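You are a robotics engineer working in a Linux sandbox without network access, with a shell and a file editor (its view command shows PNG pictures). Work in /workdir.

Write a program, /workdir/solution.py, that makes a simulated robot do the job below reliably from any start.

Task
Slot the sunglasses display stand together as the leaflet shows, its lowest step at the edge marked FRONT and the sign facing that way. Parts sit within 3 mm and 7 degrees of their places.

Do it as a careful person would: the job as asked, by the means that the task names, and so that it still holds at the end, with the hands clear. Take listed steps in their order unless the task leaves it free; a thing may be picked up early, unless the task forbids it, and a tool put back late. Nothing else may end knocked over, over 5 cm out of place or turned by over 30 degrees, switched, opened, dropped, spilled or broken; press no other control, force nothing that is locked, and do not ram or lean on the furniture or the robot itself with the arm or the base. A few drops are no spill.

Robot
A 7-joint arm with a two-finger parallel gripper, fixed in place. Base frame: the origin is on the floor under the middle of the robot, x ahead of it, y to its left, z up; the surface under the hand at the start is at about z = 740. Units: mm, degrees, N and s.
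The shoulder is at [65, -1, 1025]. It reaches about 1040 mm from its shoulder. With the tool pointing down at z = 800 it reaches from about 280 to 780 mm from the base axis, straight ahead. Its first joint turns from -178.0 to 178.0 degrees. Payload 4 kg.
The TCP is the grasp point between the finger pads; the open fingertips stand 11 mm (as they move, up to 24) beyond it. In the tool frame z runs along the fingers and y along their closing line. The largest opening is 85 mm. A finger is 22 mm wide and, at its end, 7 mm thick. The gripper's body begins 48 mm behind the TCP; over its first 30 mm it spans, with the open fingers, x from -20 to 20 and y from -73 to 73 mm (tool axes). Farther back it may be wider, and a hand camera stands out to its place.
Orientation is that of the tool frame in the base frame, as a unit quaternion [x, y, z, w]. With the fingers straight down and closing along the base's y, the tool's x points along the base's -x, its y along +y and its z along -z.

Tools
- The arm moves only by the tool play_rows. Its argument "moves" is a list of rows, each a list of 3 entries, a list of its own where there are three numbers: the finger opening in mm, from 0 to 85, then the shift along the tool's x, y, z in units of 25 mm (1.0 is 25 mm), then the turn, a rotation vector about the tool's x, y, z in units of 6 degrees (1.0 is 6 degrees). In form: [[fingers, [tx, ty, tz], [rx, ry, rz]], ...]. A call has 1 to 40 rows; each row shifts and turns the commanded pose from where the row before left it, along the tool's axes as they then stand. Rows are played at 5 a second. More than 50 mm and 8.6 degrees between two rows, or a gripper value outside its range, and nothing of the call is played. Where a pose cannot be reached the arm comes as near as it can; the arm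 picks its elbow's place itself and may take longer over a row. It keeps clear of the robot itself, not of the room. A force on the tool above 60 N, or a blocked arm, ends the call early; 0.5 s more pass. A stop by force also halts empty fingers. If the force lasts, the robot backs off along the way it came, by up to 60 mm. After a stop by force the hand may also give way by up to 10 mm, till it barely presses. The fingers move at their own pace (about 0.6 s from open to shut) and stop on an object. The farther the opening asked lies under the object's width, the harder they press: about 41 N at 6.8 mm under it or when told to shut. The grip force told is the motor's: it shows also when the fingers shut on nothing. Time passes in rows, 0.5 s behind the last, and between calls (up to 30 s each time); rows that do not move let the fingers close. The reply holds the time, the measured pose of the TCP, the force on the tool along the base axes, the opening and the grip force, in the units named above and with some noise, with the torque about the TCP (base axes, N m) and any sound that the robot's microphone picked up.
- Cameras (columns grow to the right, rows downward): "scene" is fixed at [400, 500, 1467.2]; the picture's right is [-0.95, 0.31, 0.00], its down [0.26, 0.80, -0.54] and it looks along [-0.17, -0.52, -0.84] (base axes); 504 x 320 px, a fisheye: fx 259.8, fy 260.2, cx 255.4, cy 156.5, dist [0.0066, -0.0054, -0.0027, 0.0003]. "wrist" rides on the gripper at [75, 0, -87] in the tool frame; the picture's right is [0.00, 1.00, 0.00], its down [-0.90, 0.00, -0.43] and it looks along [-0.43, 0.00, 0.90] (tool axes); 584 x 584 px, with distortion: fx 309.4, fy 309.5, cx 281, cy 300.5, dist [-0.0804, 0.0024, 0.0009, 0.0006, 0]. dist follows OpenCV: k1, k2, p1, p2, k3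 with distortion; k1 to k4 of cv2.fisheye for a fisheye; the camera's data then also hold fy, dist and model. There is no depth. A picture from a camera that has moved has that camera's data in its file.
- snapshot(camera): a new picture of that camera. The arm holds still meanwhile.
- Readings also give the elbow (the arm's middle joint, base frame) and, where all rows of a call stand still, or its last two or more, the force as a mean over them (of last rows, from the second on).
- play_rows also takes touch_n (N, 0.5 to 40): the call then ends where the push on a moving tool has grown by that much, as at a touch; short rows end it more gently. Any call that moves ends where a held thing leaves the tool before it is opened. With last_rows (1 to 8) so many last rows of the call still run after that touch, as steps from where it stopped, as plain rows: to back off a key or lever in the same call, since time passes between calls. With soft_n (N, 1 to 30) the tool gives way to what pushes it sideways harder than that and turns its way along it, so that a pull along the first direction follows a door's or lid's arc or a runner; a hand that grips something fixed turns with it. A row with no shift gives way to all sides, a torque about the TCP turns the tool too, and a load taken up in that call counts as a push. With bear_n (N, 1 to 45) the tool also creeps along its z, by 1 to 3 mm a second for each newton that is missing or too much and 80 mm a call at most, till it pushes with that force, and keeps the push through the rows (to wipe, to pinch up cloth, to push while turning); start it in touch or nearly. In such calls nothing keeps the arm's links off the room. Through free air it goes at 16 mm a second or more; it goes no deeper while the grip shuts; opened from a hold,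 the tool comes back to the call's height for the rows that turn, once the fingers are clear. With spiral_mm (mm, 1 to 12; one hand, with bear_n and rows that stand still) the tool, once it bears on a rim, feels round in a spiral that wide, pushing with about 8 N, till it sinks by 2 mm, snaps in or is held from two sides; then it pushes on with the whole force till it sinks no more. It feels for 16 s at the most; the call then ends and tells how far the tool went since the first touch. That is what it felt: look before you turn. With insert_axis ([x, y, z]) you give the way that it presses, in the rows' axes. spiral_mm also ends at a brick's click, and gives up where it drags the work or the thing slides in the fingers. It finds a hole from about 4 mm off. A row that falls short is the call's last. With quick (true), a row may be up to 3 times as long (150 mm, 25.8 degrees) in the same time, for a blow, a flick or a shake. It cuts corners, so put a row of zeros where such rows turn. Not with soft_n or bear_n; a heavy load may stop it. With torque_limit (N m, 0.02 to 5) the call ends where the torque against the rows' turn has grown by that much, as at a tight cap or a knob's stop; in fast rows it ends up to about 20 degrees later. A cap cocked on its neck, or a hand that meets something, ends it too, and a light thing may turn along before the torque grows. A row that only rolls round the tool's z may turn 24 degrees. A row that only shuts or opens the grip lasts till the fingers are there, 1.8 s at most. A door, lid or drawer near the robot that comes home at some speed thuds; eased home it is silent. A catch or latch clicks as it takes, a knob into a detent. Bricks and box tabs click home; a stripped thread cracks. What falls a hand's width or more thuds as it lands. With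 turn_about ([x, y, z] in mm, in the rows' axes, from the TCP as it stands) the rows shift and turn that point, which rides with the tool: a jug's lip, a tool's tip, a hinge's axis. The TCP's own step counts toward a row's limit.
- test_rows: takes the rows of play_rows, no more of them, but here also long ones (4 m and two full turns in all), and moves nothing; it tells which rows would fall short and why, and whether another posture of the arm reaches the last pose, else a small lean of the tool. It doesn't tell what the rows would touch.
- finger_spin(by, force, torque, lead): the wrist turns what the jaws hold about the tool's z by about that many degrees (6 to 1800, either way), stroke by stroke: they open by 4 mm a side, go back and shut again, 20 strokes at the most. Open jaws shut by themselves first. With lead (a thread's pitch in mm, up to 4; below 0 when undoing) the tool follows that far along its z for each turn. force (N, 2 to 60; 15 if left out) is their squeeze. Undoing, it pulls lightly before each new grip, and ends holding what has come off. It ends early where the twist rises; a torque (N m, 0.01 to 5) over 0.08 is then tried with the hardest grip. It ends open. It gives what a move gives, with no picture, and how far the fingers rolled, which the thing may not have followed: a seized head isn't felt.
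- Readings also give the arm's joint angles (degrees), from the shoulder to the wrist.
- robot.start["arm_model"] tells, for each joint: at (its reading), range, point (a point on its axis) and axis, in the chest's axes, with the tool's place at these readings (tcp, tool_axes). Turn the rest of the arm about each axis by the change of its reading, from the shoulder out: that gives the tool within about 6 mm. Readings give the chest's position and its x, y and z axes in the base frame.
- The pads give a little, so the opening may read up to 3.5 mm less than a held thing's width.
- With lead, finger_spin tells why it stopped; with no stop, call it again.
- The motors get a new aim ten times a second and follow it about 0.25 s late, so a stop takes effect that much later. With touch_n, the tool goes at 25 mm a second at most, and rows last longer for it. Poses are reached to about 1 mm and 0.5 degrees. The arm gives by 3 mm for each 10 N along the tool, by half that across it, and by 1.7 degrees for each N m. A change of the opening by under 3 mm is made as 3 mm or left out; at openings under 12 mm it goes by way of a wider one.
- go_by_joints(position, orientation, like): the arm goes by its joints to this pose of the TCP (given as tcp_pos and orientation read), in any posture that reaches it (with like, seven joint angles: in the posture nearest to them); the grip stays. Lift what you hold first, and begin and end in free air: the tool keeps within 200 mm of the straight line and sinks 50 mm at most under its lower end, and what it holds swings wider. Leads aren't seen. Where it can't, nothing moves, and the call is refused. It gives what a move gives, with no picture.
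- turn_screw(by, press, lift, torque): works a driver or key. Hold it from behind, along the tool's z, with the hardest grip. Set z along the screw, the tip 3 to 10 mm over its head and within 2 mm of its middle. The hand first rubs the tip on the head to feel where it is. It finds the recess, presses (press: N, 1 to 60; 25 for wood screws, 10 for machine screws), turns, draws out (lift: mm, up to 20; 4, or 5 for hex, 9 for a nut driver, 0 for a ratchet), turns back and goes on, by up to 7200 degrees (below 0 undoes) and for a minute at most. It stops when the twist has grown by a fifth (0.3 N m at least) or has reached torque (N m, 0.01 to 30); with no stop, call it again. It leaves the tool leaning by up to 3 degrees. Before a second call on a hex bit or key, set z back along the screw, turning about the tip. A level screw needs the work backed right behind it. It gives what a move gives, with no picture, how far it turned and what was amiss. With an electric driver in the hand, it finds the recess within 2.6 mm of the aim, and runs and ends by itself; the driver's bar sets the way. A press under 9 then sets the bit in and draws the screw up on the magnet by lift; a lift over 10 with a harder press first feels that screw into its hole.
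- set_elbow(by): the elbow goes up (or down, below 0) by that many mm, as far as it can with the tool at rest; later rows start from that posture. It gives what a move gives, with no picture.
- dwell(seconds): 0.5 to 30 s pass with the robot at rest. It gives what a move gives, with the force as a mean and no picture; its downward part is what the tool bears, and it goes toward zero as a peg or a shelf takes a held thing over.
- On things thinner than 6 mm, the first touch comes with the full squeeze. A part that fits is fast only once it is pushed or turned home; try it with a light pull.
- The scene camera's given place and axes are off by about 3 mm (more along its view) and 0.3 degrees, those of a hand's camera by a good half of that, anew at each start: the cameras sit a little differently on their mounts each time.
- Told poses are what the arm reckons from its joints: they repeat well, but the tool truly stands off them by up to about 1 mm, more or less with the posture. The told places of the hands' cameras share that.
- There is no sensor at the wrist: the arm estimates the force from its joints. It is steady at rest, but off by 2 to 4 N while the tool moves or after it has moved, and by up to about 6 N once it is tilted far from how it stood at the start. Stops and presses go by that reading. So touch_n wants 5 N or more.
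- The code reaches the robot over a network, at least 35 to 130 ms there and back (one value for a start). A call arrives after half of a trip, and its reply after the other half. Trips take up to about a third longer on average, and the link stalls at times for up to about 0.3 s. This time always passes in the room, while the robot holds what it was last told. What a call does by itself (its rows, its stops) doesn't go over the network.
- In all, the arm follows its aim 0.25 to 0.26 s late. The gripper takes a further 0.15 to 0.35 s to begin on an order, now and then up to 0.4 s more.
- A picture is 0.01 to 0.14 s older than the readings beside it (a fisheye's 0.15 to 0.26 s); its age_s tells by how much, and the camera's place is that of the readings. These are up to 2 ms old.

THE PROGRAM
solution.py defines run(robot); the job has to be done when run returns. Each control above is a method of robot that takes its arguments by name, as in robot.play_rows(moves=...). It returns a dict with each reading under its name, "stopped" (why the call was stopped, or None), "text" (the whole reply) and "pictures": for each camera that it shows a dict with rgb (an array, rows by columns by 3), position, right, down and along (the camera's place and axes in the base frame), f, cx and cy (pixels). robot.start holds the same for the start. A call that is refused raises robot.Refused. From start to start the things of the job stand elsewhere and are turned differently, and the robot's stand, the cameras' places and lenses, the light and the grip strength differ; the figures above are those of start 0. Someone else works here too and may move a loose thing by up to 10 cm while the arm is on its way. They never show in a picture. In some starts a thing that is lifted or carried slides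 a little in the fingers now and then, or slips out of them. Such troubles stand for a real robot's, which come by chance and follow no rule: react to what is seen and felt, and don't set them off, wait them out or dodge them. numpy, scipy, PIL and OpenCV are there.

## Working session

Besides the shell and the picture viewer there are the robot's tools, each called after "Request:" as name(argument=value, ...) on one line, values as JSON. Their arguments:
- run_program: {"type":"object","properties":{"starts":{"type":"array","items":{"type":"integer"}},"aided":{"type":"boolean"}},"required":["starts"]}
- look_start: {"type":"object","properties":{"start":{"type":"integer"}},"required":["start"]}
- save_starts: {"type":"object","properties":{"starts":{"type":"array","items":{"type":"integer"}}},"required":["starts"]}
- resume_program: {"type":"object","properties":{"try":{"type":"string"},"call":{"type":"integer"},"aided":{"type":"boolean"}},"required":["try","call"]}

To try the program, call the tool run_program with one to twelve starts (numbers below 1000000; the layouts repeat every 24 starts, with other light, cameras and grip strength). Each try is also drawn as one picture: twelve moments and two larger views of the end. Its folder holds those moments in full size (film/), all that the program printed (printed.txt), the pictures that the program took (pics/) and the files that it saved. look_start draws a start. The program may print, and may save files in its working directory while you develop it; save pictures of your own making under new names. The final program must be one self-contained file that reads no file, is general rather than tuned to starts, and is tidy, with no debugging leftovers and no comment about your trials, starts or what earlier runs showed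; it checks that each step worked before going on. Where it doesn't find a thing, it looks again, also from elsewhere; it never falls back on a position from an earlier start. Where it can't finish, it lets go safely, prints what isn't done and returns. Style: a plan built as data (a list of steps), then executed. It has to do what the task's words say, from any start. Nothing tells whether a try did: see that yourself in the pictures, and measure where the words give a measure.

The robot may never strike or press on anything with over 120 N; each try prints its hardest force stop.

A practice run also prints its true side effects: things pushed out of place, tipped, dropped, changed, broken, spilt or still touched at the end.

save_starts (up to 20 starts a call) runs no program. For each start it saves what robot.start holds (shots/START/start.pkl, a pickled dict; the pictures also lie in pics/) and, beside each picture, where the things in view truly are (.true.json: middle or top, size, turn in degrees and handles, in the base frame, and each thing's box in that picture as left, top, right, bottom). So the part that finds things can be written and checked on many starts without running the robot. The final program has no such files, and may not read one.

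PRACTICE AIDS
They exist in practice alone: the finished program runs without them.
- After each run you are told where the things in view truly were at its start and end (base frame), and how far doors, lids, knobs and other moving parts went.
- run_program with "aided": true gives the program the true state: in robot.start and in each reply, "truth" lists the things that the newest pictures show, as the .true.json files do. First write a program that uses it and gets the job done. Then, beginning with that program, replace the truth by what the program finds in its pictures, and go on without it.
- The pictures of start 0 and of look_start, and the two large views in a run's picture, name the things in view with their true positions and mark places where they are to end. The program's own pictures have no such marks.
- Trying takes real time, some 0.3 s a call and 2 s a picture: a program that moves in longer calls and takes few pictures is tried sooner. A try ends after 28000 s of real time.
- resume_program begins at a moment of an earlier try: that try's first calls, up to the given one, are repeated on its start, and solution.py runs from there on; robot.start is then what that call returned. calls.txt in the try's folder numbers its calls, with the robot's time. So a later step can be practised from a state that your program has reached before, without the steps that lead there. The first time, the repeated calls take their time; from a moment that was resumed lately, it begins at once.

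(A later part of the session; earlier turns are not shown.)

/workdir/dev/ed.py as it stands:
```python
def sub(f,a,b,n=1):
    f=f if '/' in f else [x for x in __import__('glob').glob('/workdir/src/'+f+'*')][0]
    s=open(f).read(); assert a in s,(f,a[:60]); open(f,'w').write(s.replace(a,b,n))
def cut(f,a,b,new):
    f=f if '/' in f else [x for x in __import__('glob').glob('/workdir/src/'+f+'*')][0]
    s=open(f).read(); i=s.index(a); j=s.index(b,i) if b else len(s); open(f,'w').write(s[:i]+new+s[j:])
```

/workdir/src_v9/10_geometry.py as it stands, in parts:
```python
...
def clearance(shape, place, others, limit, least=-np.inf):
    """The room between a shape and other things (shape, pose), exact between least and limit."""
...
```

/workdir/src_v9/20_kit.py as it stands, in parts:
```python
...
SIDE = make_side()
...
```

Request:
run_program(starts=[270,257,260,265])

```text
start 270: the program ran to its end; ended at 1977 s after 1343 calls; force stops 0; side effects: none; picture: runs/048_start270/film.png
truly, at the start (base frame, mm): stepped side middle [110.0, 669.0, 838.0], turned -141.0 degrees; stepped side middle [172.0, 720.0, 838.0], turned -141.0 degrees; cross rail middle [570.0, 180.0, 767.0], turned -42.0 degrees; red nose rest middle [575.0, -36.0, 750.0], turned 74.0 degrees; cross rail middle [609.0, 223.0, 767.0], turned -42.0 degrees; yellow nose rest middle [451.0, 232.0, 772.0], turned 174.0 degrees; cross rail middle [648.0, 266.0, 767.0], turned -42.0 degrees; blue nose rest middle [516.0, 337.0, 750.0], turned -132.0 degrees; header sign middle [44.0, 616.0, 785.0], turned -51.0 degrees; display base middle [406.0, 413.0, 749.0], turned -45.0 degrees; left display stand parts board middle [106.0, 666.0, 757.0], turned -51.0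 degrees
truly, at the end (base frame, mm): stepped side middle [454.0, 363.0, 832.0], turned -44.0 degrees; stepped side middle [354.0, 460.0, 832.0], turned -44.0 degrees; cross rail middle [425.0, 434.0, 862.0], turned 136.0 degrees; red nose rest middle [575.0, -36.0, 750.0], turned 74.0 degrees; cross rail middle [395.0, 402.0, 824.0], turned -44.0 degrees; yellow nose rest middle [450.0, 230.0, 772.0], turned 175.0 degrees; cross rail middle [365.0, 371.0, 786.0], turned 136.0 degrees; blue nose rest middle [516.0, 337.0, 750.0], turned -132.0 degrees; header sign middle [44.0, 616.0, 785.0], turned -51.0 degrees; right display stand parts board middle [582.0, 193.0, 751.0], turned -42.0 degrees; display base middle [403.0, 411.0, 749.0], turned -44.0 degrees
middle rail: the stand is not where it was
middle rail: the rail does not go into its place
top rail: the rail is caught on something
right side: the side does not go into its place
Not done: red nose rest, yellow nose rest, blue nose rest, sign

start 257: the program ran to its end; ended at 487 s after 353 calls; force stops 0; side effects: none; picture: runs/048_start257/film.png
truly, at the start (base frame, mm): stepped side middle [501.0, 462.0, 838.0], turned 171.0 degrees; stepped side middle [581.0, 450.0, 838.0], turned 171.0 degrees; cross rail middle [487.0, -175.0, 767.0], turned -91.0 degrees; red nose rest middle [564.0, -22.0, 750.0], turned 138.0 degrees; cross rail middle [545.0, -176.0, 767.0], turned -91.0 degrees; yellow nose rest middle [319.0, -294.0, 750.0], turned 40.0 degrees; cross rail middle [603.0, -177.0, 767.0], turned -91.0 degrees; blue nose rest middle [428.0, -268.0, 772.0], turned 100.0 degrees; header sign middle [417.0, 475.0, 785.0], turned -99.0 degrees; display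 base middle [529.0, 105.0, 749.0], turned -90.0 degrees; left display stand parts board middle [496.0, 463.0, 757.0], turned -99.0 degrees; display stand leaflet middle [817.0, 231.0, 873.0], turned -101.0 degrees
truly, at the end (base frame, mm): stepped side middle [529.0, 35.0, 832.0], turned -90.0 degrees; stepped side middle [529.0, 175.0, 832.0], turned -90.0 degrees; cross rail middle [517.0, 105.0, 824.0], turned 90.0 degrees; red nose rest middle [564.0, -22.0, 750.0], turned 138.0 degrees; cross rail middle [473.0, 105.0, 786.0], turned 90.0 degrees; yellow nose rest middle [319.0, -294.0, 750.0], turned 40.0 degrees; cross rail middle [561.0, 106.0, 862.0], turned -90.0 degrees; blue nose rest middle [428.0, -268.0, 772.0], turned 100.0 degrees; header sign middle [417.0, 475.0, 785.0], turned -99.0 degrees; display base middle [529.0, 105.0, 749.0], turned -90.0 degrees; right display stand parts board middle [507.0, -176.0, 751.0], turned -91.0 degrees
Not done: red nose rest, yellow nose rest, blue nose rest, sign

start 260: the program ran to its end; ended at 3510 s after 2302 calls; force stops 0; side effects: none; picture: runs/048_start260/film.png
truly, at the start (base frame, mm): stepped side middle [212.0, 670.0, 838.0], turned -137.0 degrees; stepped side middle [271.0, 725.0, 838.0], turned -137.0 degrees; cross rail middle [680.0, 157.0, 767.0], turned -71.0 degrees; red nose rest middle [626.0, 118.0, 772.0], turned 92.0 degrees; cross rail middle [735.0, 176.0, 767.0], turned -71.0 degrees; yellow nose rest middle [625.0, 204.0, 772.0], turned 65.0 degrees; cross rail middle [790.0, 195.0, 767.0], turned -71.0 degrees; blue nose rest middle [664.0, 44.0, 772.0], turned -159.0 degrees; header sign middle [150.0, 612.0, 785.0], turned -47.0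 degrees; display base middle [477.0, 413.0, 749.0], turned -45.0 degrees
truly, at the end (base frame, mm): stepped side middle [526.0, 363.0, 832.0], turned -45.0 degrees; stepped side middle [426.0, 462.0, 832.0], turned -45.0 degrees; cross rail middle [467.0, 404.0, 824.0], turned 135.0 degrees; red nose rest middle [626.0, 117.0, 772.0], turned 92.0 degrees; cross rail middle [437.0, 373.0, 786.0], turned 136.0 degrees; yellow nose rest middle [625.0, 203.0, 772.0], turned 66.0 degrees; cross rail middle [498.0, 435.0, 862.0], turned 135.0 degrees; blue nose rest middle [664.0, 43.0, 772.0], turned -159.0 degrees; header sign middle [152.0, 614.0, 785.0], turned -47.0 degrees; right display stand parts board middle [699.0, 163.0, 751.0], turned -70.0 degrees; display base middle [476.0, 412.0, 749.0], turned -45.0 degrees
middle rail: the stand is not where it was
right side: the rail is caught on something
right side: the rail is not where it was
right side: the side is not where it was
right side: the side is not where it was
right side: the side is not where it was
right side: the side is not where it was
right side: the side is not where it was
right side: the side is not where it was
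right side: the side is not where it was
top rail: the stand is not where it was
left side: there is no way to take the side
left side: the side does not sit in its place
top rail: a move was stopped in row 6: the held thing left the tool; the commanded pose is now the measured one
Not done: red nose rest, yellow nose rest, blue nose rest, sign

start 265: the program ran to its end; ended at 453 s after 349 calls; force stops 0; side effects: none; picture: runs/048_start265/film.png
truly, at the start (base frame, mm): stepped side middle [218.0, 654.0, 838.0], turned -152.0 degrees; stepped side middle [289.0, 692.0, 838.0], turned -152.0 degrees; cross rail middle [610.0, 214.0, 767.0], turned -63.0 degrees; red nose rest middle [538.0, 244.0, 772.0], turned -49.0 degrees; cross rail middle [661.0, 240.0, 767.0], turned -63.0 degrees; yellow nose rest middle [674.0, 279.0, 772.0], turned -165.0 degrees; cross rail middle [713.0, 266.0, 767.0], turned -63.0 degrees; blue nose rest middle [521.0, 188.0, 772.0], turned 166.0 degrees; header sign middle [143.0, 614.0, 785.0], turned -62.0 degrees
truly, at the end (base frame, mm): stepped side middle [490.0, 399.0, 832.0], turned -45.0 degrees; stepped side middle [391.0, 498.0, 832.0], turned -45.0 degrees; cross rail middle [400.0, 409.0, 786.0], turned -45.0 degrees; red nose rest middle [538.0, 244.0, 772.0], turned -49.0 degrees; cross rail middle [431.0, 440.0, 824.0], turned -45.0 degrees; yellow nose rest middle [674.0, 279.0, 772.0], turned -165.0 degrees; cross rail middle [463.0, 470.0, 862.0], turned 135.0 degrees; blue nose rest middle [521.0, 188.0, 772.0], turned 166.0 degrees; header sign middle [143.0, 614.0, 785.0], turned -62.0 degrees; right display stand parts board middle [627.0, 223.0, 751.0], turned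 -63.0 degrees; display base middle [440.0, 448.0, 749.0], turned -45.0 degrees
left side: the side does not sit in its place
Not done: red nose rest, yellow nose rest, blue nose rest, sign
```

```bash
cd /workdir; for s in 270 260 257 265; do echo "== $s"; grep "TILTED\|CAME\|  lower \|TROUBLE\|DONE\|END\|transfer" runs/048_start$s/log.txt | cut -c1-150 | awk 'NR>6' | head -30; tail -1 runs/048_start$s/log.txt; done
```

```text
== 270
 158.4 transfer lowest rail lean [12.  1.] > [12.  0.] w 6 18 tcp in part [-3.  0. 28.] lift [ 0.  0. 32.] to stand [366. 372. 771.] up [0. 0. 1.]
 181.6 TILTED -9
 192.9   lower False above home 21.9
 209.4   lower False above home 12.0
 230.1   lower True above home 4.8
 234.6 DONE lowest rail
 234.6 transfer middle rail lean [-0.  1.] > [0. 0.] w 6 18 tcp in part [ 0.  0. 28.] lift [ 0.  0. 32.] to stand [395. 402. 809.] up [0. 0. 1.]
 265.1 TILTED 9
 265.1 TROUBLE measure_spot<aim_at<put<carry the stand is not where it was
 284.2   lower True above home 0.3
 297.4   lower False above home 9.4
 306.8   lower False above home 10.1
 319.6   lower False above home 9.8
 332.2   lower False above home 10.4
 345.2   lower False above home 10.3
 358.0   lower False above home 10.2
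 359.6 TROUBLE put<free_hand<carry_out<run the rail does not go into its place
 562.9 no transfer left side
 562.9   slow transfer 3.3
 562.9 transfer left side lean [15.  0.] > [15.  0.] w 6 18 tcp in part [-7.  0. 22.] lift [ 0.  0. 32.] to ROUGH [214. 441. 761.] up [-0.1  0.   1. ]
 644.0 transfer left side lean [29. -0.] > [25.  0.] w 24 40 tcp in part [ 66.   1. 162.] lift [ 0.  0. 32.] to stand [355. 461. 747.] up [0. 0. 1.]
 679.4   lower True above home -0.9
 684.0 DONE left side
 684.0 transfer right side lean [27.  1.] > [25.  0.] w 24 40 tcp in part [ 66.  -1. 162.] lift [ 0.  0. 32.] to stand [454. 362. 747.] up [0. 0. 1.]
 718.2   lower True above home 0.4
 723.2 DONE right side
 723.2 transfer lowest rail lean [13.  0.] > [18.  0.] w 6 18 tcp in part [-4.  0. 27.] lift [ 0.  0. 32.] to stand [364. 372. 771.] up [0. 0. 1.]
 769.1   lower True above home -0.8
 773.5 DONE lowest rail
 773.5 transfer middle rail lean [6. 0.] > [6. 0.] w 6 18 tcp in part [ 1. -0. 28.] lift [ 0.  0. 32.] to stand [395. 403. 809.] up [0. 0. 1.]
1976.7 END 5 peak MB 591
== 260
 133.2 transfer lowest rail lean [6. 0.] > [6. 0.] w 6 18 tcp in part [-1.  0. 28.] lift [ 0.  0. 32.] to stand [437. 373. 771.] up [0. 0. 1.]
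 158.6 TILTED 9
 174.0   lower True above home 4.6
 189.6   lower True above home 2.1
 193.8 DONE lowest rail
 193.8 transfer middle rail lean [ 6. -0.] > [6. 0.] w 6 18 tcp in part [ 1. -0. 28.] lift [ 0.  0. 32.] to stand [468. 403. 809.] up [0. 0. 1.]
 221.9 TILTED 9
 236.3   lower False above home 9.3
 239.7 TROUBLE measure_spot<aim_at<put<carry the stand is not where it was
 262.6   lower True above home -0.5
 518.1 no transfer left side
 518.1   slow transfer 3.2
 518.1 transfer left side lean [-0. -0.] > [-0.  0.] w 6 18 tcp in part [-0. -4. 24.] lift [ 0.  0. 32.] to ROUGH [283. 437. 760.] up [-0.1 -0.2  1. ]
 555.4 transfer left side lean [0. 0.] > [0. 0.] w 68 82 tcp in part [ 40.   0. 120.] lift [110.   0.  32.] to ROUGH [284. 438. 752.] up [0. 0. 1.]
 577.2 DONE left side
 577.2 no transfer right side
 577.2   slow transfer 3.1
 577.2 transfer right side lean [15.  0.] > [15.  0.] w 6 18 tcp in part [ 6. -2. 24.] lift [ 0.  0. 32.] to ROUGH [429. 248. 760.] up [-0.1 -0.1  1. 
 611.2   CAME ALONG
 617.8 TROUBLE put_back<lift<take<carry the rail is caught on something
 777.8 no transfer right side
 777.8   slow transfer 16.2
 777.8 transfer right side lean [ 0. -1.] > [ 0. -1.] w 6 18 tcp in part [45.  0. 42.] lift [ 0.  0. 32.] to ROUGH [282. 440. 753.] up [0. 0. 1.]
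 777.8   slow transfer 6.1
 837.5 transfer right side lean [15.  0.] > [15.  0.] w 6 18 tcp in part [-6.  0. 23.] lift [ 0.  0. 32.] to ROUGH [430. 249. 752.] up [0. 0. 1.]
 882.1 TROUBLE inspect<study<advance<carry_out the rail is not where it was
1055.8 TROUBLE inspect<study<advance<carry_out the side is not where it was
1208.5 TROUBLE inspect<study<advance<carry_out the side is not where it was
1394.4 TROUBLE inspect<study<advance<carry_out the side is not where it was
1615.8 TROUBLE inspect<study<advance<carry_out the side is not where it was
3510.1 END 5 peak MB 624
== 257
 174.4 transfer lowest rail lean [12. -0.] > [12.  0.] w 6 18 tcp in part [ 3. -0. 28.] lift [ 0.  0. 32.] to stand [474. 106. 771.] up [0. 0. 1.]
 221.1 TILTED -9
 237.7   lower True above home -0.7
 254.3   lower True above home -0.4
 258.9 DONE lowest rail
 258.9 transfer middle rail lean [12.  0.] > [12.  0.] w 6 18 tcp in part [ 3. -0. 28.] lift [ 0.  0. 32.] to stand [517. 106. 809.] up [0. 0. 1.]
 317.4 TILTED 9
 335.3   lower True above home -1.0
 351.9   lower True above home 0.3
 356.5 DONE middle rail
 390.7 transfer top rail lean [6. 1.] > [6. 0.] w 6 18 tcp in part [ 1. -0. 28.] lift [ 0.  0. 32.] to stand [562. 106. 847.] up [0. 0. 1.]
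 412.9 TILTED 9
 429.1   lower True above home -1.3
 445.8   lower True above home -0.3
 450.4 DONE top rail
 486.7 END 5 peak MB 284
 486.7 END 5 peak MB 284
== 265
 203.1 DONE left side
 203.1 transfer right side lean [25. -0.] > [25.  0.] w 24 40 tcp in part [ 66.  -1. 162.] lift [ 0.  0. 32.] to stand [490. 399. 747.] up [0. 0. 1.]
 236.3   lower True above home -0.1
 241.3 DONE right side
 247.5 transfer lowest rail lean [0. 0.] > [0. 0.] w 6 18 tcp in part [ 0.  0. 28.] lift [ 0.  0. 32.] to stand [402. 409. 771.] up [0. 0. 1.]
 272.6 TILTED 9
 284.6   lower False above home 11.3
 300.1   lower True above home -0.1
 304.4 DONE lowest rail
 317.1 transfer middle rail lean [ 0. -1.] > [0. 0.] w 6 18 tcp in part [-0. -0. 28.] lift [ 0.  0. 32.] to stand [432. 438. 809.] up [0. 0. 1.]
 332.2 TILTED -9
 342.6   lower False above home 22.6
 359.0   lower True above home 4.8
 363.2 DONE middle rail
 363.2 transfer top rail lean [6. 0.] > [6. 0.] w 6 18 tcp in part [13.  0. 28.] lift [ 0.  0. 32.] to stand [463. 471. 847.] up [0. 0. 1.]
 399.6 TILTED -9
 413.5   lower True above home 0.1
 429.7   lower True above home 0.2
 433.9 DONE top rail
 452.5 END 5 peak MB 280
 452.5 END 5 peak MB 280
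```

```bash
cd /workdir; ls; awk 'length>110 {print FILENAME": "FNR}' src/*.py; wc -l src/*.py; sed -n 1,260p src/60_survey.py
```

```text
dev
final_v9.py
pics
runs
shots
solution.py
src
src_v1
src_v2
src_v3
src_v4
src_v5
src_v6
src_v7
src_v8
src_v9
start0
src/60_survey.py: 143
    19 src/00_head.py
   190 src/10_geometry.py
   171 src/20_kit.py
   186 src/30_vision.py
   280 src/35_finding.py
   195 src/40_arm.py
    98 src/45_plan.py
   237 src/50_scene.py
   260 src/55_moves.py
   513 src/60_survey.py
   321 src/70_job.py
  2470 total
# ---------------------------------------------------------------- looking about

LOOKING_OPENING = 30
REST_AREA = 700.0
# The least and the most that the table may reach from the base: left and front, right and back.
EXTENT_BOUNDS = (((-600, -240), (560, 200)), ((-400, -150), (600, 600)))
FAINT_PLATE, ROUGH_PLATE, EXACT_PLATE = 0.3, 0.9, 1.14
PLATE_LOOKS = 4
# Where to look, from the base: first in any case, and then while something is missing.
SURVEY = (((-330, -20), (0, 20), (310, -30)),
          ((420, 130), (120, 60), (-120, 60), (-440, 130)),
          ((-300, -90), (0, 100), (300, -90)))


Outcome = collections.namedtuple("Outcome", "score place")


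def ranked(outcomes):
    return sorted(outcomes, key=lambda outcome: -outcome.score)


def fit(sights, doubt, pivot, search=True):
    """Moves things together onto their edges; sights lists (view, shape, place, other things).

    Gives the move, which is a shift and a turn about the pivot's axes, and the match. A search
    farther afield has to match clearly better than the edges that lie nearest.
    """
    def move(values):
        return pivot @ pose(values[:3], values[3:]) @ inverse(pivot)

    def model(values):
        moved = move(values)
        return [inverse(view.camera) @ moved @ place for view, _, place, _ in sights]

    shapes = [(view, shape, others) for view, shape, _, others in sights]
    match = align(shapes, model, doubt, False)
    if search and match.score < 1.42:
        farther = align(shapes, model, doubt)
        match = farther if farther.score > match.score + 0.02 else match
    return move(match.values), match


class Surveyor:
    """Takes pictures from where they tell most, and keeps the scene up to date with them."""

    def __init__(self, arm, scene):
        self.arm, self.scene = arm, scene
        self.palette = None
        self.calibrated, self.former = False, None
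        self.random = np.random.default_rng(0)

    def travel(self, goal):
        arm = self.arm
        if self.scene.forearm_room(goal, arm.model.joints(goal), 1) < 0:
            raise Trouble("there is no room for the arm")
        for _ in range(4):
            if arm.cramped(goal):
                self.unwind()
            elif not (path := self.scene.path(arm.aim, goal, arm.opening)):
                if arm.aim[2, 3] > TABLE_Z + 330 or arm.feel(shifted(arm.aim, 70 * Z), 5, 2 * TOUCH):
                    break
            elif arm.follow(path):
                return
        raise Trouble("there is no clear way for the hand")

    def unwind(self):
        """Brings the arm back into its usual posture: by its joints, as soon as that way is clear."""
        arm, scene, model = self.arm, self.scene, self.arm.model
        bearing = model.bearing(scene.base.middle) + 10
        station = hand_pose(model.shoulder + 400 * heading(bearing) + 120 * Z, bearing)
        for _ in range(6):
            goals = [shifted(arm.aim, rise * Z) for rise in (60, 140)]
            for goal in [goal for goal in goals if goal[2, 3] < station[2, 3]] + [station]:
                strides = int(np.abs(model.joints(goal) - arm.joints).max() / 30) + 1
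                way = np.linspace(arm.joints, model.joints(goal), 4 * strides + 1)
                if (model.ease(way[-1]) > 4
                        and all(scene.hand_room(model.tool(joints), arm.opening, 15, *scene.held) > 14
                                for joints in way[1:])
                        and all(arm.swing(model.tool(joints), joints) for joints in way[4::4])):
                    return
            toward = station[:3, 3] - arm.aim[:3, 3]
            toward = toward[2] * Z if toward[2] > 30 else toward
            arm.glide(shifted(arm.aim, toward * 90 / max(np.linalg.norm(toward), 90)), 20, touch_n=2 * TOUCH)
        arm.swing(station)

    def look_at(self, target, distance, suits=lambda eye: True):
        """A view of the target from a place that suits, or None if there is no such place."""
        for aside in (0.3, -0.3, 0, 0.6, -0.6) if distance < 300 else (0, 0.4, -0.4):
            for tool in self.scene.viewpoints(target, distance, aside, self.arm.aim, self.arm.opening):
                if suits((tool @ MOUNT)[:3, 3]):
                    self.travel(tool)
                    return self.arm.look()
        return None

    def looks(self, thing, distance, count, favoured=lambda direction: True):
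        """Up to so many views of a thing, each from a clearly different direction than the others."""
        def suits(eye, likeness, picky):
            direction = unit(eye - thing.middle)
            return (favoured(direction) or not picky) and all(direction @ other < likeness for other in taken)

        taken = []
        for _ in range(count):
            for likeness, picky in ((0.88, True), (0.88, False), (0.97, False)):
                if view := self.look_at(thing.middle, distance, lambda eye: suits(eye, likeness, picky)):
                    taken.append(unit(view.eye - thing.middle))
                    yield view
                    break

    def hiders(self, view, thing=None):
        """What may stand between the camera and a thing."""
        load = self.scene.load
        hiders = [(shape, place, 0.8) for shape, place in self.scene.others(thing) if len(shape.points)]
        hiders.append((hand_shape(round(view.opening)), view.tool, 2.0))
        return hiders + ([(load.shape, view.tool @ load.hold, 2.0)] if load and load is not thing else [])

    def measure(self, things, views, doubt, search=True, least=0.6):
        """Corrects the places of things that move together, if their edges are found.

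        The doubt is along and about level axes, with x along the first thing's length.
        """
        sights = [(view, thing.shape, thing.place, self.hiders(view, thing))
                  for view in views for thing in things]
        pivot = flat(*things[0].middle, yaw_of(things[0].place[:, 0]))
        move, match = fit(sights, doubt, pivot, search)
        match.good = match.points > 12 and match.share > least
        for thing in things if match.good else ():
            thing.place = move @ thing.place
        return match

    def has_moved(self, thing, view):
        """Whether a view shows a board or the base away from its place, which it corrects otherwise."""
        match = self.measure([thing], [view], (0.7, 0.7, 0, 0, 0, 0.15), least=0.42)
        return match.points > 40 and not match.good

    def sides_came_along(self, part, shift):
        """Whether a plate that was lifted from its place by this shift has taken the sides with it."""
        def match(way):
            sights = [(view, SIDE, shifted(side.place, way), self.hiders(view, side)) for side in sides]
            pivot = flat(*sides[0].middle + way, yaw_of(sides[0].place[:, 0]))
            return fit(sights, (1.5, 1.5, 3, 2, 2, 0.5), pivot)[1]

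        sides = [side for side in self.scene.built.values() if side.shape is SIDE]
        if not part.stands or clearance(part.shape, part.place, [(SIDE, side.place) for side in sides], 3) > 2:
            return False
        view = self.arm.look()
        lifted = match(shift)
        return lifted.points > 80 and lifted.score > max(match(0 * shift).score, 0.5)

    # ---- the table and what stands on it

    def find_table(self):
        """Looks around from above until the base shows."""
        arm, shoulder = self.arm, self.arm.model.shoulder
        arm.order = LOOKING_OPENING
        arm.move(shifted(arm.aim, max(shoulder[2] + 55 - arm.aim[2, 3], 0) * Z))
        start = arm.model.bearing(arm.aim[:3, 3])
        for turn in (0, 35, -35, 70, -70):
            arm.swing(hand_pose(shoulder + 380 * heading(start + turn) + 65 * Z, start + turn, 15))
            view = arm.look()
            self.palette = Palette(view)
            if self.find_base([view]):
                self.scene.table_frame = self.scene.base.place
                self.find_wall([view])
                return
        raise Trouble("the base is not in sight")

    def find_base(self, views):
        """Places the base and what is built on it; which end is FRONT is read later."""
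        scene = self.scene
        places = find_patches(self.palette, views, "brown", TABLE_Z + BASE_TOP, ((-105, 105), (-88, 88)),
                              ((-125, 125), (-108, 108)), range(0, 180, 3))
        known = "base" in scene.fixtures
        if known and self.measure(scene.stand, views, (4, 4, 0, 0, 0, 1), least=0.65).good:
            return True
        for place in places:
            behind = scene.base.place[:3, 1] if known else place[:3, 3] - scene.model.shoulder
            place = place if place[:3, 1] @ behind > 0 else place @ HALF_TURN
            move = place @ inverse(scene.fixtures.setdefault("base", Thing(BASE, place)).place)
            for thing in scene.stand:
                thing.place = move @ thing.place
            self.measure(scene.stand, views, (5, 5, 0, 0, 0, 1.5))
        return bool(places)

    def find_wall(self, views):
        """The table stands against a wall at its right, so the arm keeps to this side of it."""
        scene = self.scene
        extent = table_extent(self.palette, views, scene.table_frame)
        if scene.table_extent is not None:
            extent = np.array([np.minimum(extent[0], scene.table_extent[0]),
                               np.maximum(extent[1], scene.table_extent[1])])
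        scene.table_extent = extent.clip(*EXTENT_BOUNDS)
        scene.fixtures["wall"] = Thing(WALL, scene.table_frame @ pose(X * (scene.table_extent[1, 0] - 10)))

    def find_fixtures(self, views):
        def on_table(points):
            return scene.inset(points) > 0

        scene = self.scene
        yaw = round(yaw_of(scene.table_frame[:, 0]))
        for place in find_patches(self.palette, views, "white", TABLE_Z, ((-210, 210), (0, 24)),
                                  ((-226, 226), (-24, 24)), range(yaw - 30, yaw + 31, 2), area=on_table):
            scene.fixtures["leaflet"] = Thing(LEAFLET, place)
            self.measure([scene.fixtures["leaflet"]], views, (15, 4, 0, 0, 0, 1.5), least=0.5)
        for place in find_patches(self.palette, views, "wood", TABLE_Z + BOARD_TOP, ((-125, 125),) * 2,
                                  ((-145, 145),) * 2, range(yaw - 45, yaw + 45, 3), 2, on_table):
            left = apply(inverse(scene.table_frame), place[:3, 3])[0] < 0
            name, shape = ("side board", SIDE_BOARD) if left else ("rail board", RAIL_BOARD)
            scene.fixtures[name] = Thing(shape, place)
            self.measure([scene.fixtures[name]], views, (5, 5, 0, 0, 0, 1.5), least=0.4)

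    def survey(self):
        """Looks over the table and finds all the things on it anew."""
        scene, views = self.scene, []
        self.former = scene.loose if scene.loose or scene.built else self.former
        scene.ghosts += [(part.shape, part.place) for part in scene.things if part.kind in PLATE_KINDS]
        if scene.table_frame is None:
            self.find_table()
        for spots in SURVEY:
            earlier = list(views)
            for spot in spots:
                target = apply(scene.table_frame, (*spot, 0))
                if view := self.look_at(target, 440, lambda eye: all(
                        np.linalg.norm(eye - other.eye) > 130 for other in earlier)):
                    views.append(view)
                    self.find_wall([view])
            self.find_things(views)
            if not self.calibrated:
                self.calibrate()
                for view in views:
                    view.camera = view.told @ self.arm.correction
                self.find_things(views)
            for name, part in reversed(list(scene.built.items())):
                bears = any(name in other.step.onto for other in scene.built.values())
                if not (bears or self.confirm(part, views)):
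                    del scene.built[name]
            for kind in PLATE_KINDS:
                for _ in range(scene.missing(kind)):
                    self.find_strays(kind, views)
            if not any(scene.missing(step.kind) > 0 for step in PLAN):
                return

    def find_things(self, views):
        self.scene.loose = []
        if not self.find_base(views):
            raise Trouble("the base is not in sight")
        self.find_fixtures(views)
        for board, holder in self.scene.holders():
            kind = next(kind for kind in PLATE_KINDS if holder in kind.holders)
            if self.scene.missing(kind) > 0:
                self.spot_in_holder(kind, board.place @ flat(0, holder.y, BOARD_TOP), views)
        for kind in REST_KINDS:
            if self.scene.missing(kind) > 0:
                self.spot_rest(kind, views)

    def find_strays(self, kind, views):
        """Adds plates that are neither in their holders nor in the stand, if a close look bears them out."""
        scene, tried = self.scene, []
        guesses = [part.place for part in self.former or () if part.kind is kind]
        for score, place in self.plate_places(Thing(kind.shape, None, kind), views, guesses):
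            part = Thing(kind.shape, place, kind)
```

```bash
cd /workdir; cat src/70_job.py
```

```text
# ---------------------------------------------------------------- building

MOVES_PER_STEP = 24
TROUBLES_PER_STEP = 14
TIME_LIMIT = 4000.0
# Where a part is tried, one after the other: along its length and across it.
STAND_NUDGES = ((0, 0), (0, 0), (0.9, 0.6), (-0.9, -0.6), (0.9, -0.6), (-0.9, 0.6))
HOLDER_NUDGES = [(0, across) for across in (0, 0.9, -0.9, 1.8, -1.8, 2.7, -2.7)]
# How a part may move in the fingers: the doubts sideways, down and in its turn, and a guess at that turn.
NO_SLIP, SLIDE, SMALL_SLIP = (0.15, 0.15, 0.6, 0), (1, 5, 0.6, 0), (1.2, 1.2, 2, 0)
LARGE_SLIPS = [(5, 5, 6, start) for start in (0, 15, -15)]


class Builder:
    """Carries out the steps of a plan."""

    def __init__(self, robot):
        self.arm = Arm(robot)
        self.scene = Scene(self.arm.model)
        self.planner = Planner(self.scene)
        self.eyes = Surveyor(self.arm, self.scene)
        self.failures = (Trouble, robot.Refused, ValueError, LookupError, cv2.error)

    def undone(self, plan):
        return [step for step in plan if step.name not in self.scene.built]

    def carry_out(self, plan):
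        """Works on the first step that is not done, until a look at the whole stand finds none."""
        moves, troubles, surveyed = collections.Counter(), collections.Counter(), False
        while self.undone(plan) or not surveyed:
            step = (self.undone(plan) or plan[-1:])[0]
            if (moves[step.name] == MOVES_PER_STEP or troubles[step.name] == TROUBLES_PER_STEP
                    or self.arm.reading["clock"] > TIME_LIMIT):
                return
            try:
                if surveyed:
                    moves[step.name] += 1
                    self.advance(step)
                    surveyed = bool(self.undone(plan))
                else:
                    self.free_hand()
                    self.eyes.survey()
                    surveyed = True
            except self.failures as trouble:
                print(f"{step.name}: {trouble}")
                troubles[step.name] += 1
                surveyed = False

    def advance(self, step):
        """Moves the step's part once: into the stand, or to where it can be grasped better."""
        scene = self.scene
        if scene.missing(step.kind) > 0:
            raise Trouble(f"a {step.kind.name} is not in sight")
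        parts = sorted((part for part in scene.loose if part.kind is step.kind),
                       key=lambda part: (part.upright, np.linalg.norm(part.middle - scene.base.middle)))
        for part in self.planner.blockers(step) or parts:
            self.study(part)
            if part.kind is step.kind and scene.is_home(step, part.place):
                return self.accept(part, step)
            if transfer := self.planner.transfer(part, step):
                return self.carry(part, transfer)
        raise Trouble(f"there is no way to take the {step.kind.name}")

    def carry(self, part, transfer):
        """Takes a part to a spot; hand poses that lead to trouble are shunned from then on."""
        hand, spot = transfer.grasp.hand, transfer.spot
        tools = [part.place @ hand]
        try:
            if self.reach_for(part, transfer):
                self.take(part, transfer)
                tools.append(spot.place @ hand)
                self.put(part, spot)
        except self.failures:
            self.planner.shunned += tools
            raise
        if spot.rough:
            self.planner.shunned += tools

    def study(self, part):
        """Looks closely at a part and at its neighbours, as far as they are only roughly known."""
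        for other in [other for other in self.scene.loose if not other.measured]:
            if other is part or clearance(other.shape, other.place, [(part.shape, part.place)], 40) < 35:
                self.eyes.inspect(other)
        self.scene.ghosts.clear()

    def accept(self, part, step):
        """Counts a part to the stand once a picture shows it in its place.

        A rest gets a look from the front, since from the hand's side a tipped one looks much the same.
        """
        self.scene.loose.remove(part)
        part.step, self.scene.built[step.name] = step, part
        if not self.eyes.confirm(part, [] if part.shape is REST else [self.arm.look()]):
            del self.scene.built[step.name]
            self.scene.loose.append(part)
            raise Trouble(f"the {part.kind.name} does not sit in its place")
        self.planner.shunned.clear()

    # ---- taking a part

    def reach_for(self, part, transfer):
        """Brings the open hand near the part; tells whether a last look bears the grasp out."""
        (grasp, lift, _, tip), planned = transfer, part.place
        self.arm.grip(grasp.opening)
        self.eyes.travel(planned @ tip @ grasp.hand @ pose(-APPROACH * Z))
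        view = self.arm.look()
        in_holder = part.upright and part.shape is not REST
        doubt = (3, 2.5, 0.1, 1, 0.1, 1) if in_holder else (0.8, 0.8, 0.15, 0.2, 0.2, 0.8)
        match = self.eyes.measure([part], [view], doubt, least=0.55)
        part.measured = match.good and match.score > 0.8
        self.eyes.watch_rests(view)
        return (part in self.scene.loose and part.measured and gap(planned, part.place)[0] < 8
                and self.planner.station_room(part, part.place @ tip, grasp, lift) > 0.5)

    def take(self, part, transfer):
        """Grips the part and lifts it; a leaning plate is first set upright, lest it jam in its slot."""
        (grasp, lift, spot, tip), arm, scene = transfer, self.arm, self.scene
        tool = part.place @ tip @ grasp.hand
        arm.move(tool @ pose(-46 * Z))
        arm.feel(tool, 4.5)
        if gap(arm.tool, tool)[0] > 2.5:
            raise Trouble(f"the fingers met something on the way to the {part.kind.name}")
        if grasp.grazes:
            self.graze(grasp)
        arm.grip(0)
        scene.loose.remove(part)
        part.grasp, part.hold, scene.load = grasp, inverse(arm.tool) @ part.place @ tip, part
        if spot.rough:
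            part.grasp = grasp._replace(width=max(round(arm.opening), 2 * HALF))
        else:
            part.hold[1, 3] -= (part.hold @ grasp.hand)[1, 3]
        self.expect_load()
        if part.stands and not grasp.grazes and gap(tip, pose())[1] < 1:
            arm.feel(part.leaned(0) @ inverse(part.hold), 2, 2 * TOUCH)
        self.lift(part, lift)
        self.expect_load()

    def lift(self, part, shift):
        """Lifts a gripped part, and puts it back if it is caught or takes its holder along."""
        arm, start = self.arm, self.arm.aim
        holders = [thing for thing in self.scene.fixtures.values() if thing.shape in TOPS and part.stands
                   and clearance(part.shape, part.place, [(thing.shape, thing.place)], 3) < 2]
        if part.on_end:
            arm.play([start @ pose(aside * Y) for aside in (2, 2, -2, -2, 1.2, -1.2, 0)])
        shares = (0.25, 0.5, 0.75, 1) if part.on_end else (1,)
        if (any(arm.feel(shifted(start, share * shift), 6, 2 * TOUCH) for share in shares)
                or any(self.eyes.has_moved(holder, arm.look()) for holder in holders)
                or self.eyes.sides_came_along(part, shift)):
            self.put_back(part, start)

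    def put_back(self, part, start):
        """Brings a part that is caught back to where it was lifted from, and lets go of it."""
        self.arm.feel(start, 4, 2 * TOUCH)
        self.release(part)
        raise Trouble(f"the {part.kind.name} is caught on something")

    def graze(self, grasp):
        """Feels for the ground, and sets the fingers so that they close just above it."""
        arm, growth = self.arm, fingertip(grasp.width) - fingertip(grasp.opening)
        arm.feel(shifted(arm.aim @ pose(growth * Z), -5 * Z), 1.5)
        arm.settle(shifted(arm.tool @ pose(-growth * Z), 0.7 * Z))

    def expect_load(self):
        part = self.scene.load
        if not self.arm.holds(part.grasp.width):
            raise Trouble(f"the {part.kind.name} is not in the fingers")

    def release(self, part):
        self.arm.grip(part.grasp.opening)
        self.arm.rest(1.0)
        part.place, part.measured, self.scene.load = self.arm.tool @ part.hold, False, None
        self.scene.loose.append(part)
        self.arm.reach(self.arm.aim @ pose(-APPROACH * Z), 12)

    # ---- putting a part in or down

    def measure_hold(self, part, view):
        """Finds how the part sits in the fingers, between which it may have slid down or turned.

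        A rest is too small to show its distance from the camera, so it is allowed little sideways shift.
        A plate held by its faces shows edge on, where a slide looks much like a turn; the slide is favoured.
        """
        hiders, outcomes, points = self.eyes.hiders(view, part), [], 0
        pivot, held = view.tool @ pose(14 * Z, -leans_of(view.tool)[0] * Y), view.tool @ part.hold
        edge_on = part.grasp.width == 2 * HALF
        for sideways, down, turn, start in (NO_SLIP, SLIDE if edge_on else SMALL_SLIP, *LARGE_SLIPS):
            place = pivot @ pose(turn=start * Y) @ inverse(pivot) @ held
            doubt = (min(sideways, 0.6) if part.shape is REST else sideways, 0.25, down, 0.5, turn, 0.4)
            move, match = fit([(view, part.shape, place, hiders)], doubt, pivot)
            points = points or match.points or 1
            score = ((match.share + 0.3 * match.worst) * min(match.points / points, 1) ** 0.4
                     - 0.04 * min(len(outcomes), 3) - 0.015 * edge_on * gap(move @ place, held)[1])
            outcomes.append(Outcome(score, inverse(view.tool) @ move @ place))
            if score > 1.12 or len(outcomes) == 3 and ranked(outcomes)[0].score > 0.9:
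                break
        score, hold = ranked(outcomes)[0]
        if score < 0.6:
            raise Trouble(f"the {part.kind.name} does not show in the fingers")
        part.hold = hold

    def measure_spot(self, spot, view):
        """Corrects the places of the things that make up a spot, as this view shows them."""
        carriers = [thing for thing, _ in spot.ties]
        if spot.step:
            if not self.eyes.measure(self.scene.stand, [view], (1.5, 1.5, 0, 0, 0, 0.5), least=0.5).good:
                raise Trouble("the stand is not where it was")
        elif spot.entry and self.eyes.has_moved(carriers[0], view):
            raise Trouble("the holder is not where it was")
        for part in [thing for thing in carriers if thing.step]:
            self.eyes.measure([part], [view], (0.4, 0.4, 0, 0, 0, 0), search=False)

    def aim_at(self, part, spot):
        """Holds the part just over its spot, as the camera shows both."""
        for _ in range(4):
            self.eyes.travel(shifted(spot.place, spot.rise) @ inverse(part.hold))
            self.expect_load()
            view = self.arm.look()
            self.measure_hold(part, view)
            self.measure_spot(spot, view)
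            distance, angle = gap(view.tool @ part.hold, shifted(spot.place, spot.rise))
            if distance < 3.5 and angle < 2:
                return
        raise Trouble(f"the {part.kind.name} does not come to rest over its place")

    def lower(self, home, spot):
        """Feels the held part down, with a light push wherever it stops; tells whether it went in.

        The height is judged loosely, since a picture tells least how deep the part sits in the fingers.
        """
        arm, lowest = self.arm, home[2, 3] - 12
        for _ in range(5):
            if not arm.feel(shifted(arm.aim, (lowest - arm.aim[2, 3]) * Z)):
                return False
            stop = arm.tool[2, 3]
            arm.glide(shifted(arm.aim, -4 * Z), 1.5)
            sunk = stop - arm.tool[2, 3]
            arm.glide(shifted(arm.aim, (arm.tool[2, 3] - 0.7 - arm.aim[2, 3]) * Z), 3)
            if sunk < 1.2 or arm.tool[2, 3] < lowest:
                break
        slack = 5 if self.scene.load.shape is REST else min(0.6 * spot.entry, 8)
        return lowest < arm.tool[2, 3] < home[2, 3] + slack

    def back_out(self, part, shift):
        """Lifts a part that did not go in, unless it has jammed in the sides."""
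        start, part.place = self.arm.aim, self.arm.tool @ part.hold
        self.expect_load()
        self.arm.move(shifted(start, shift), 5)
        if self.eyes.sides_came_along(part, shift):
            self.put_back(part, start)

    def let_down(self, part):
        """Lets go of the part on whatever is below it, once that bears it."""
        arm = self.arm
        if not arm.feel(shifted(arm.aim, (TABLE_Z - arm.aim[2, 3]) * Z), 4):
            arm.stuck = True
            raise Trouble(f"the {part.kind.name} cannot be set down here")
        arm.glide(shifted(arm.aim, Z), 3)
        self.release(part)

    def put(self, part, spot):
        arm = self.arm
        if spot.rough:
            self.eyes.travel(shifted(spot.place, spot.rise) @ inverse(part.hold))
            return self.let_down(part)
        for nudge in STAND_NUDGES if spot.step else HOLDER_NUDGES:
            self.aim_at(part, spot)
            home = spot.place @ pose((*nudge, 0)) @ inverse(part.hold)
            above = shifted(home, (spot.entry + 5) * Z)
            arm.move(shifted(home, spot.rise), 6)
            if not arm.feel(above, 4):
                arm.settle(above)
            if self.lower(home, spot) or not spot.entry:
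                self.release(part)
                part.place = spot.place
                if spot.step:
                    self.accept(part, spot.step)
                return
            self.back_out(part, (home[2, 3] - arm.aim[2, 3]) * Z + spot.rise)
        raise Trouble(f"the {part.kind.name} does not go into its place")

    # ---- getting out of trouble

    def free_hand(self):
        """Puts away whatever the hand holds, and gets it clear of the things around it."""
        arm, scene = self.arm, self.scene
        if scene.load and not arm.holds(scene.load.grasp.width):
            arm.grip(min(max(arm.opening + 10, scene.load.grasp.opening), 85))
            scene.load = None
        if part := scene.load:
            with contextlib.suppress(Trouble):
                self.measure_hold(part, arm.look())
            spot = self.planner.refuge(part, arm.tool, part.setbacks > 0)
            part.setbacks += 1
            if spot is None or part.setbacks > 3:
                if arm.stuck:
                    self.eyes.unwind()
                self.let_down(part)
            else:
                self.put(part, spot)
        elif scene.table_frame is not None and scene.room(arm.aim, arm.opening, WAY_ROOM) < WAY_ROOM:
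            arm.glide(arm.aim @ pose(-40 * Z), 8, touch_n=2 * TOUCH)
        arm.grip(LOOKING_OPENING)

    def withdraw(self):
        """Puts away or sets down anything still held, and takes the hand up."""
        arm, scene = self.arm, self.scene
        for _ in range(6):
            with contextlib.suppress(*self.failures):
                self.free_hand()
                if arm.tool[2, 3] < TABLE_Z + 250:
                    self.eyes.look_at(scene.base.middle, 440)
                return
        arm.grip(scene.load.grasp.opening if scene.load else arm.order)


def run(robot):
    builder = Builder(robot)
    builder.carry_out(PLAN)
    builder.withdraw()
    undone = [step.name for step in builder.undone(PLAN)]
    print("Not done: " + ", ".join(undone) if undone else "The stand is built.")
```

```bash
cd /workdir; cat > dev/e_line.py <<'EOF'
from ed import *
sub('60','''        if not part.stands or clearance(part.shape, part.place, [(SIDE, side.place) for side in sides], 3) > 2:
            return False
''','''        room = clearance(part.shape, part.place, [(SIDE, side.place) for side in sides], 3)
        if not part.stands or room > 2:
            return False
''')
EOF
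cd dev; python3 e_line.py; cd ..; awk 'length>110 {print FILENAME": "FNR}' src/*.py; ls runs | tail -8; cat dev/s.py | head -40; grep -n "" runs/048_start260/printed.txt | sed -n 1,140p | cut -c1-170
```

```text
047_start275
047_start276
047_start277
047_start278
048_start257
048_start260
048_start265
048_start270
from lib import *
a=sys.argv[1:]; run=a[0]
idx=[int(x) for x in a[1:] if x.isdigit()]
show(run,idx,min(3,len(idx)),460 if len(idx)>2 else 700,'raw' not in a)
1:middle rail: the stand is not where it was
2:right side: the rail is caught on something
3:right side: the rail is not where it was
4:right side: the side is not where it was
5:right side: the side is not where it was
6:right side: the side is not where it was
7:right side: the side is not where it was
8:right side: the side is not where it was
9:right side: the side is not where it was
10:right side: the side is not where it was
11:top rail: the stand is not where it was
12:left side: there is no way to take the side
13:left side: the side does not sit in its place
14:top rail: a move was stopped in row 6: the held thing left the tool; the commanded pose is now the measured one
15:Not done: red nose rest, yellow nose rest, blue nose rest, sign
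```

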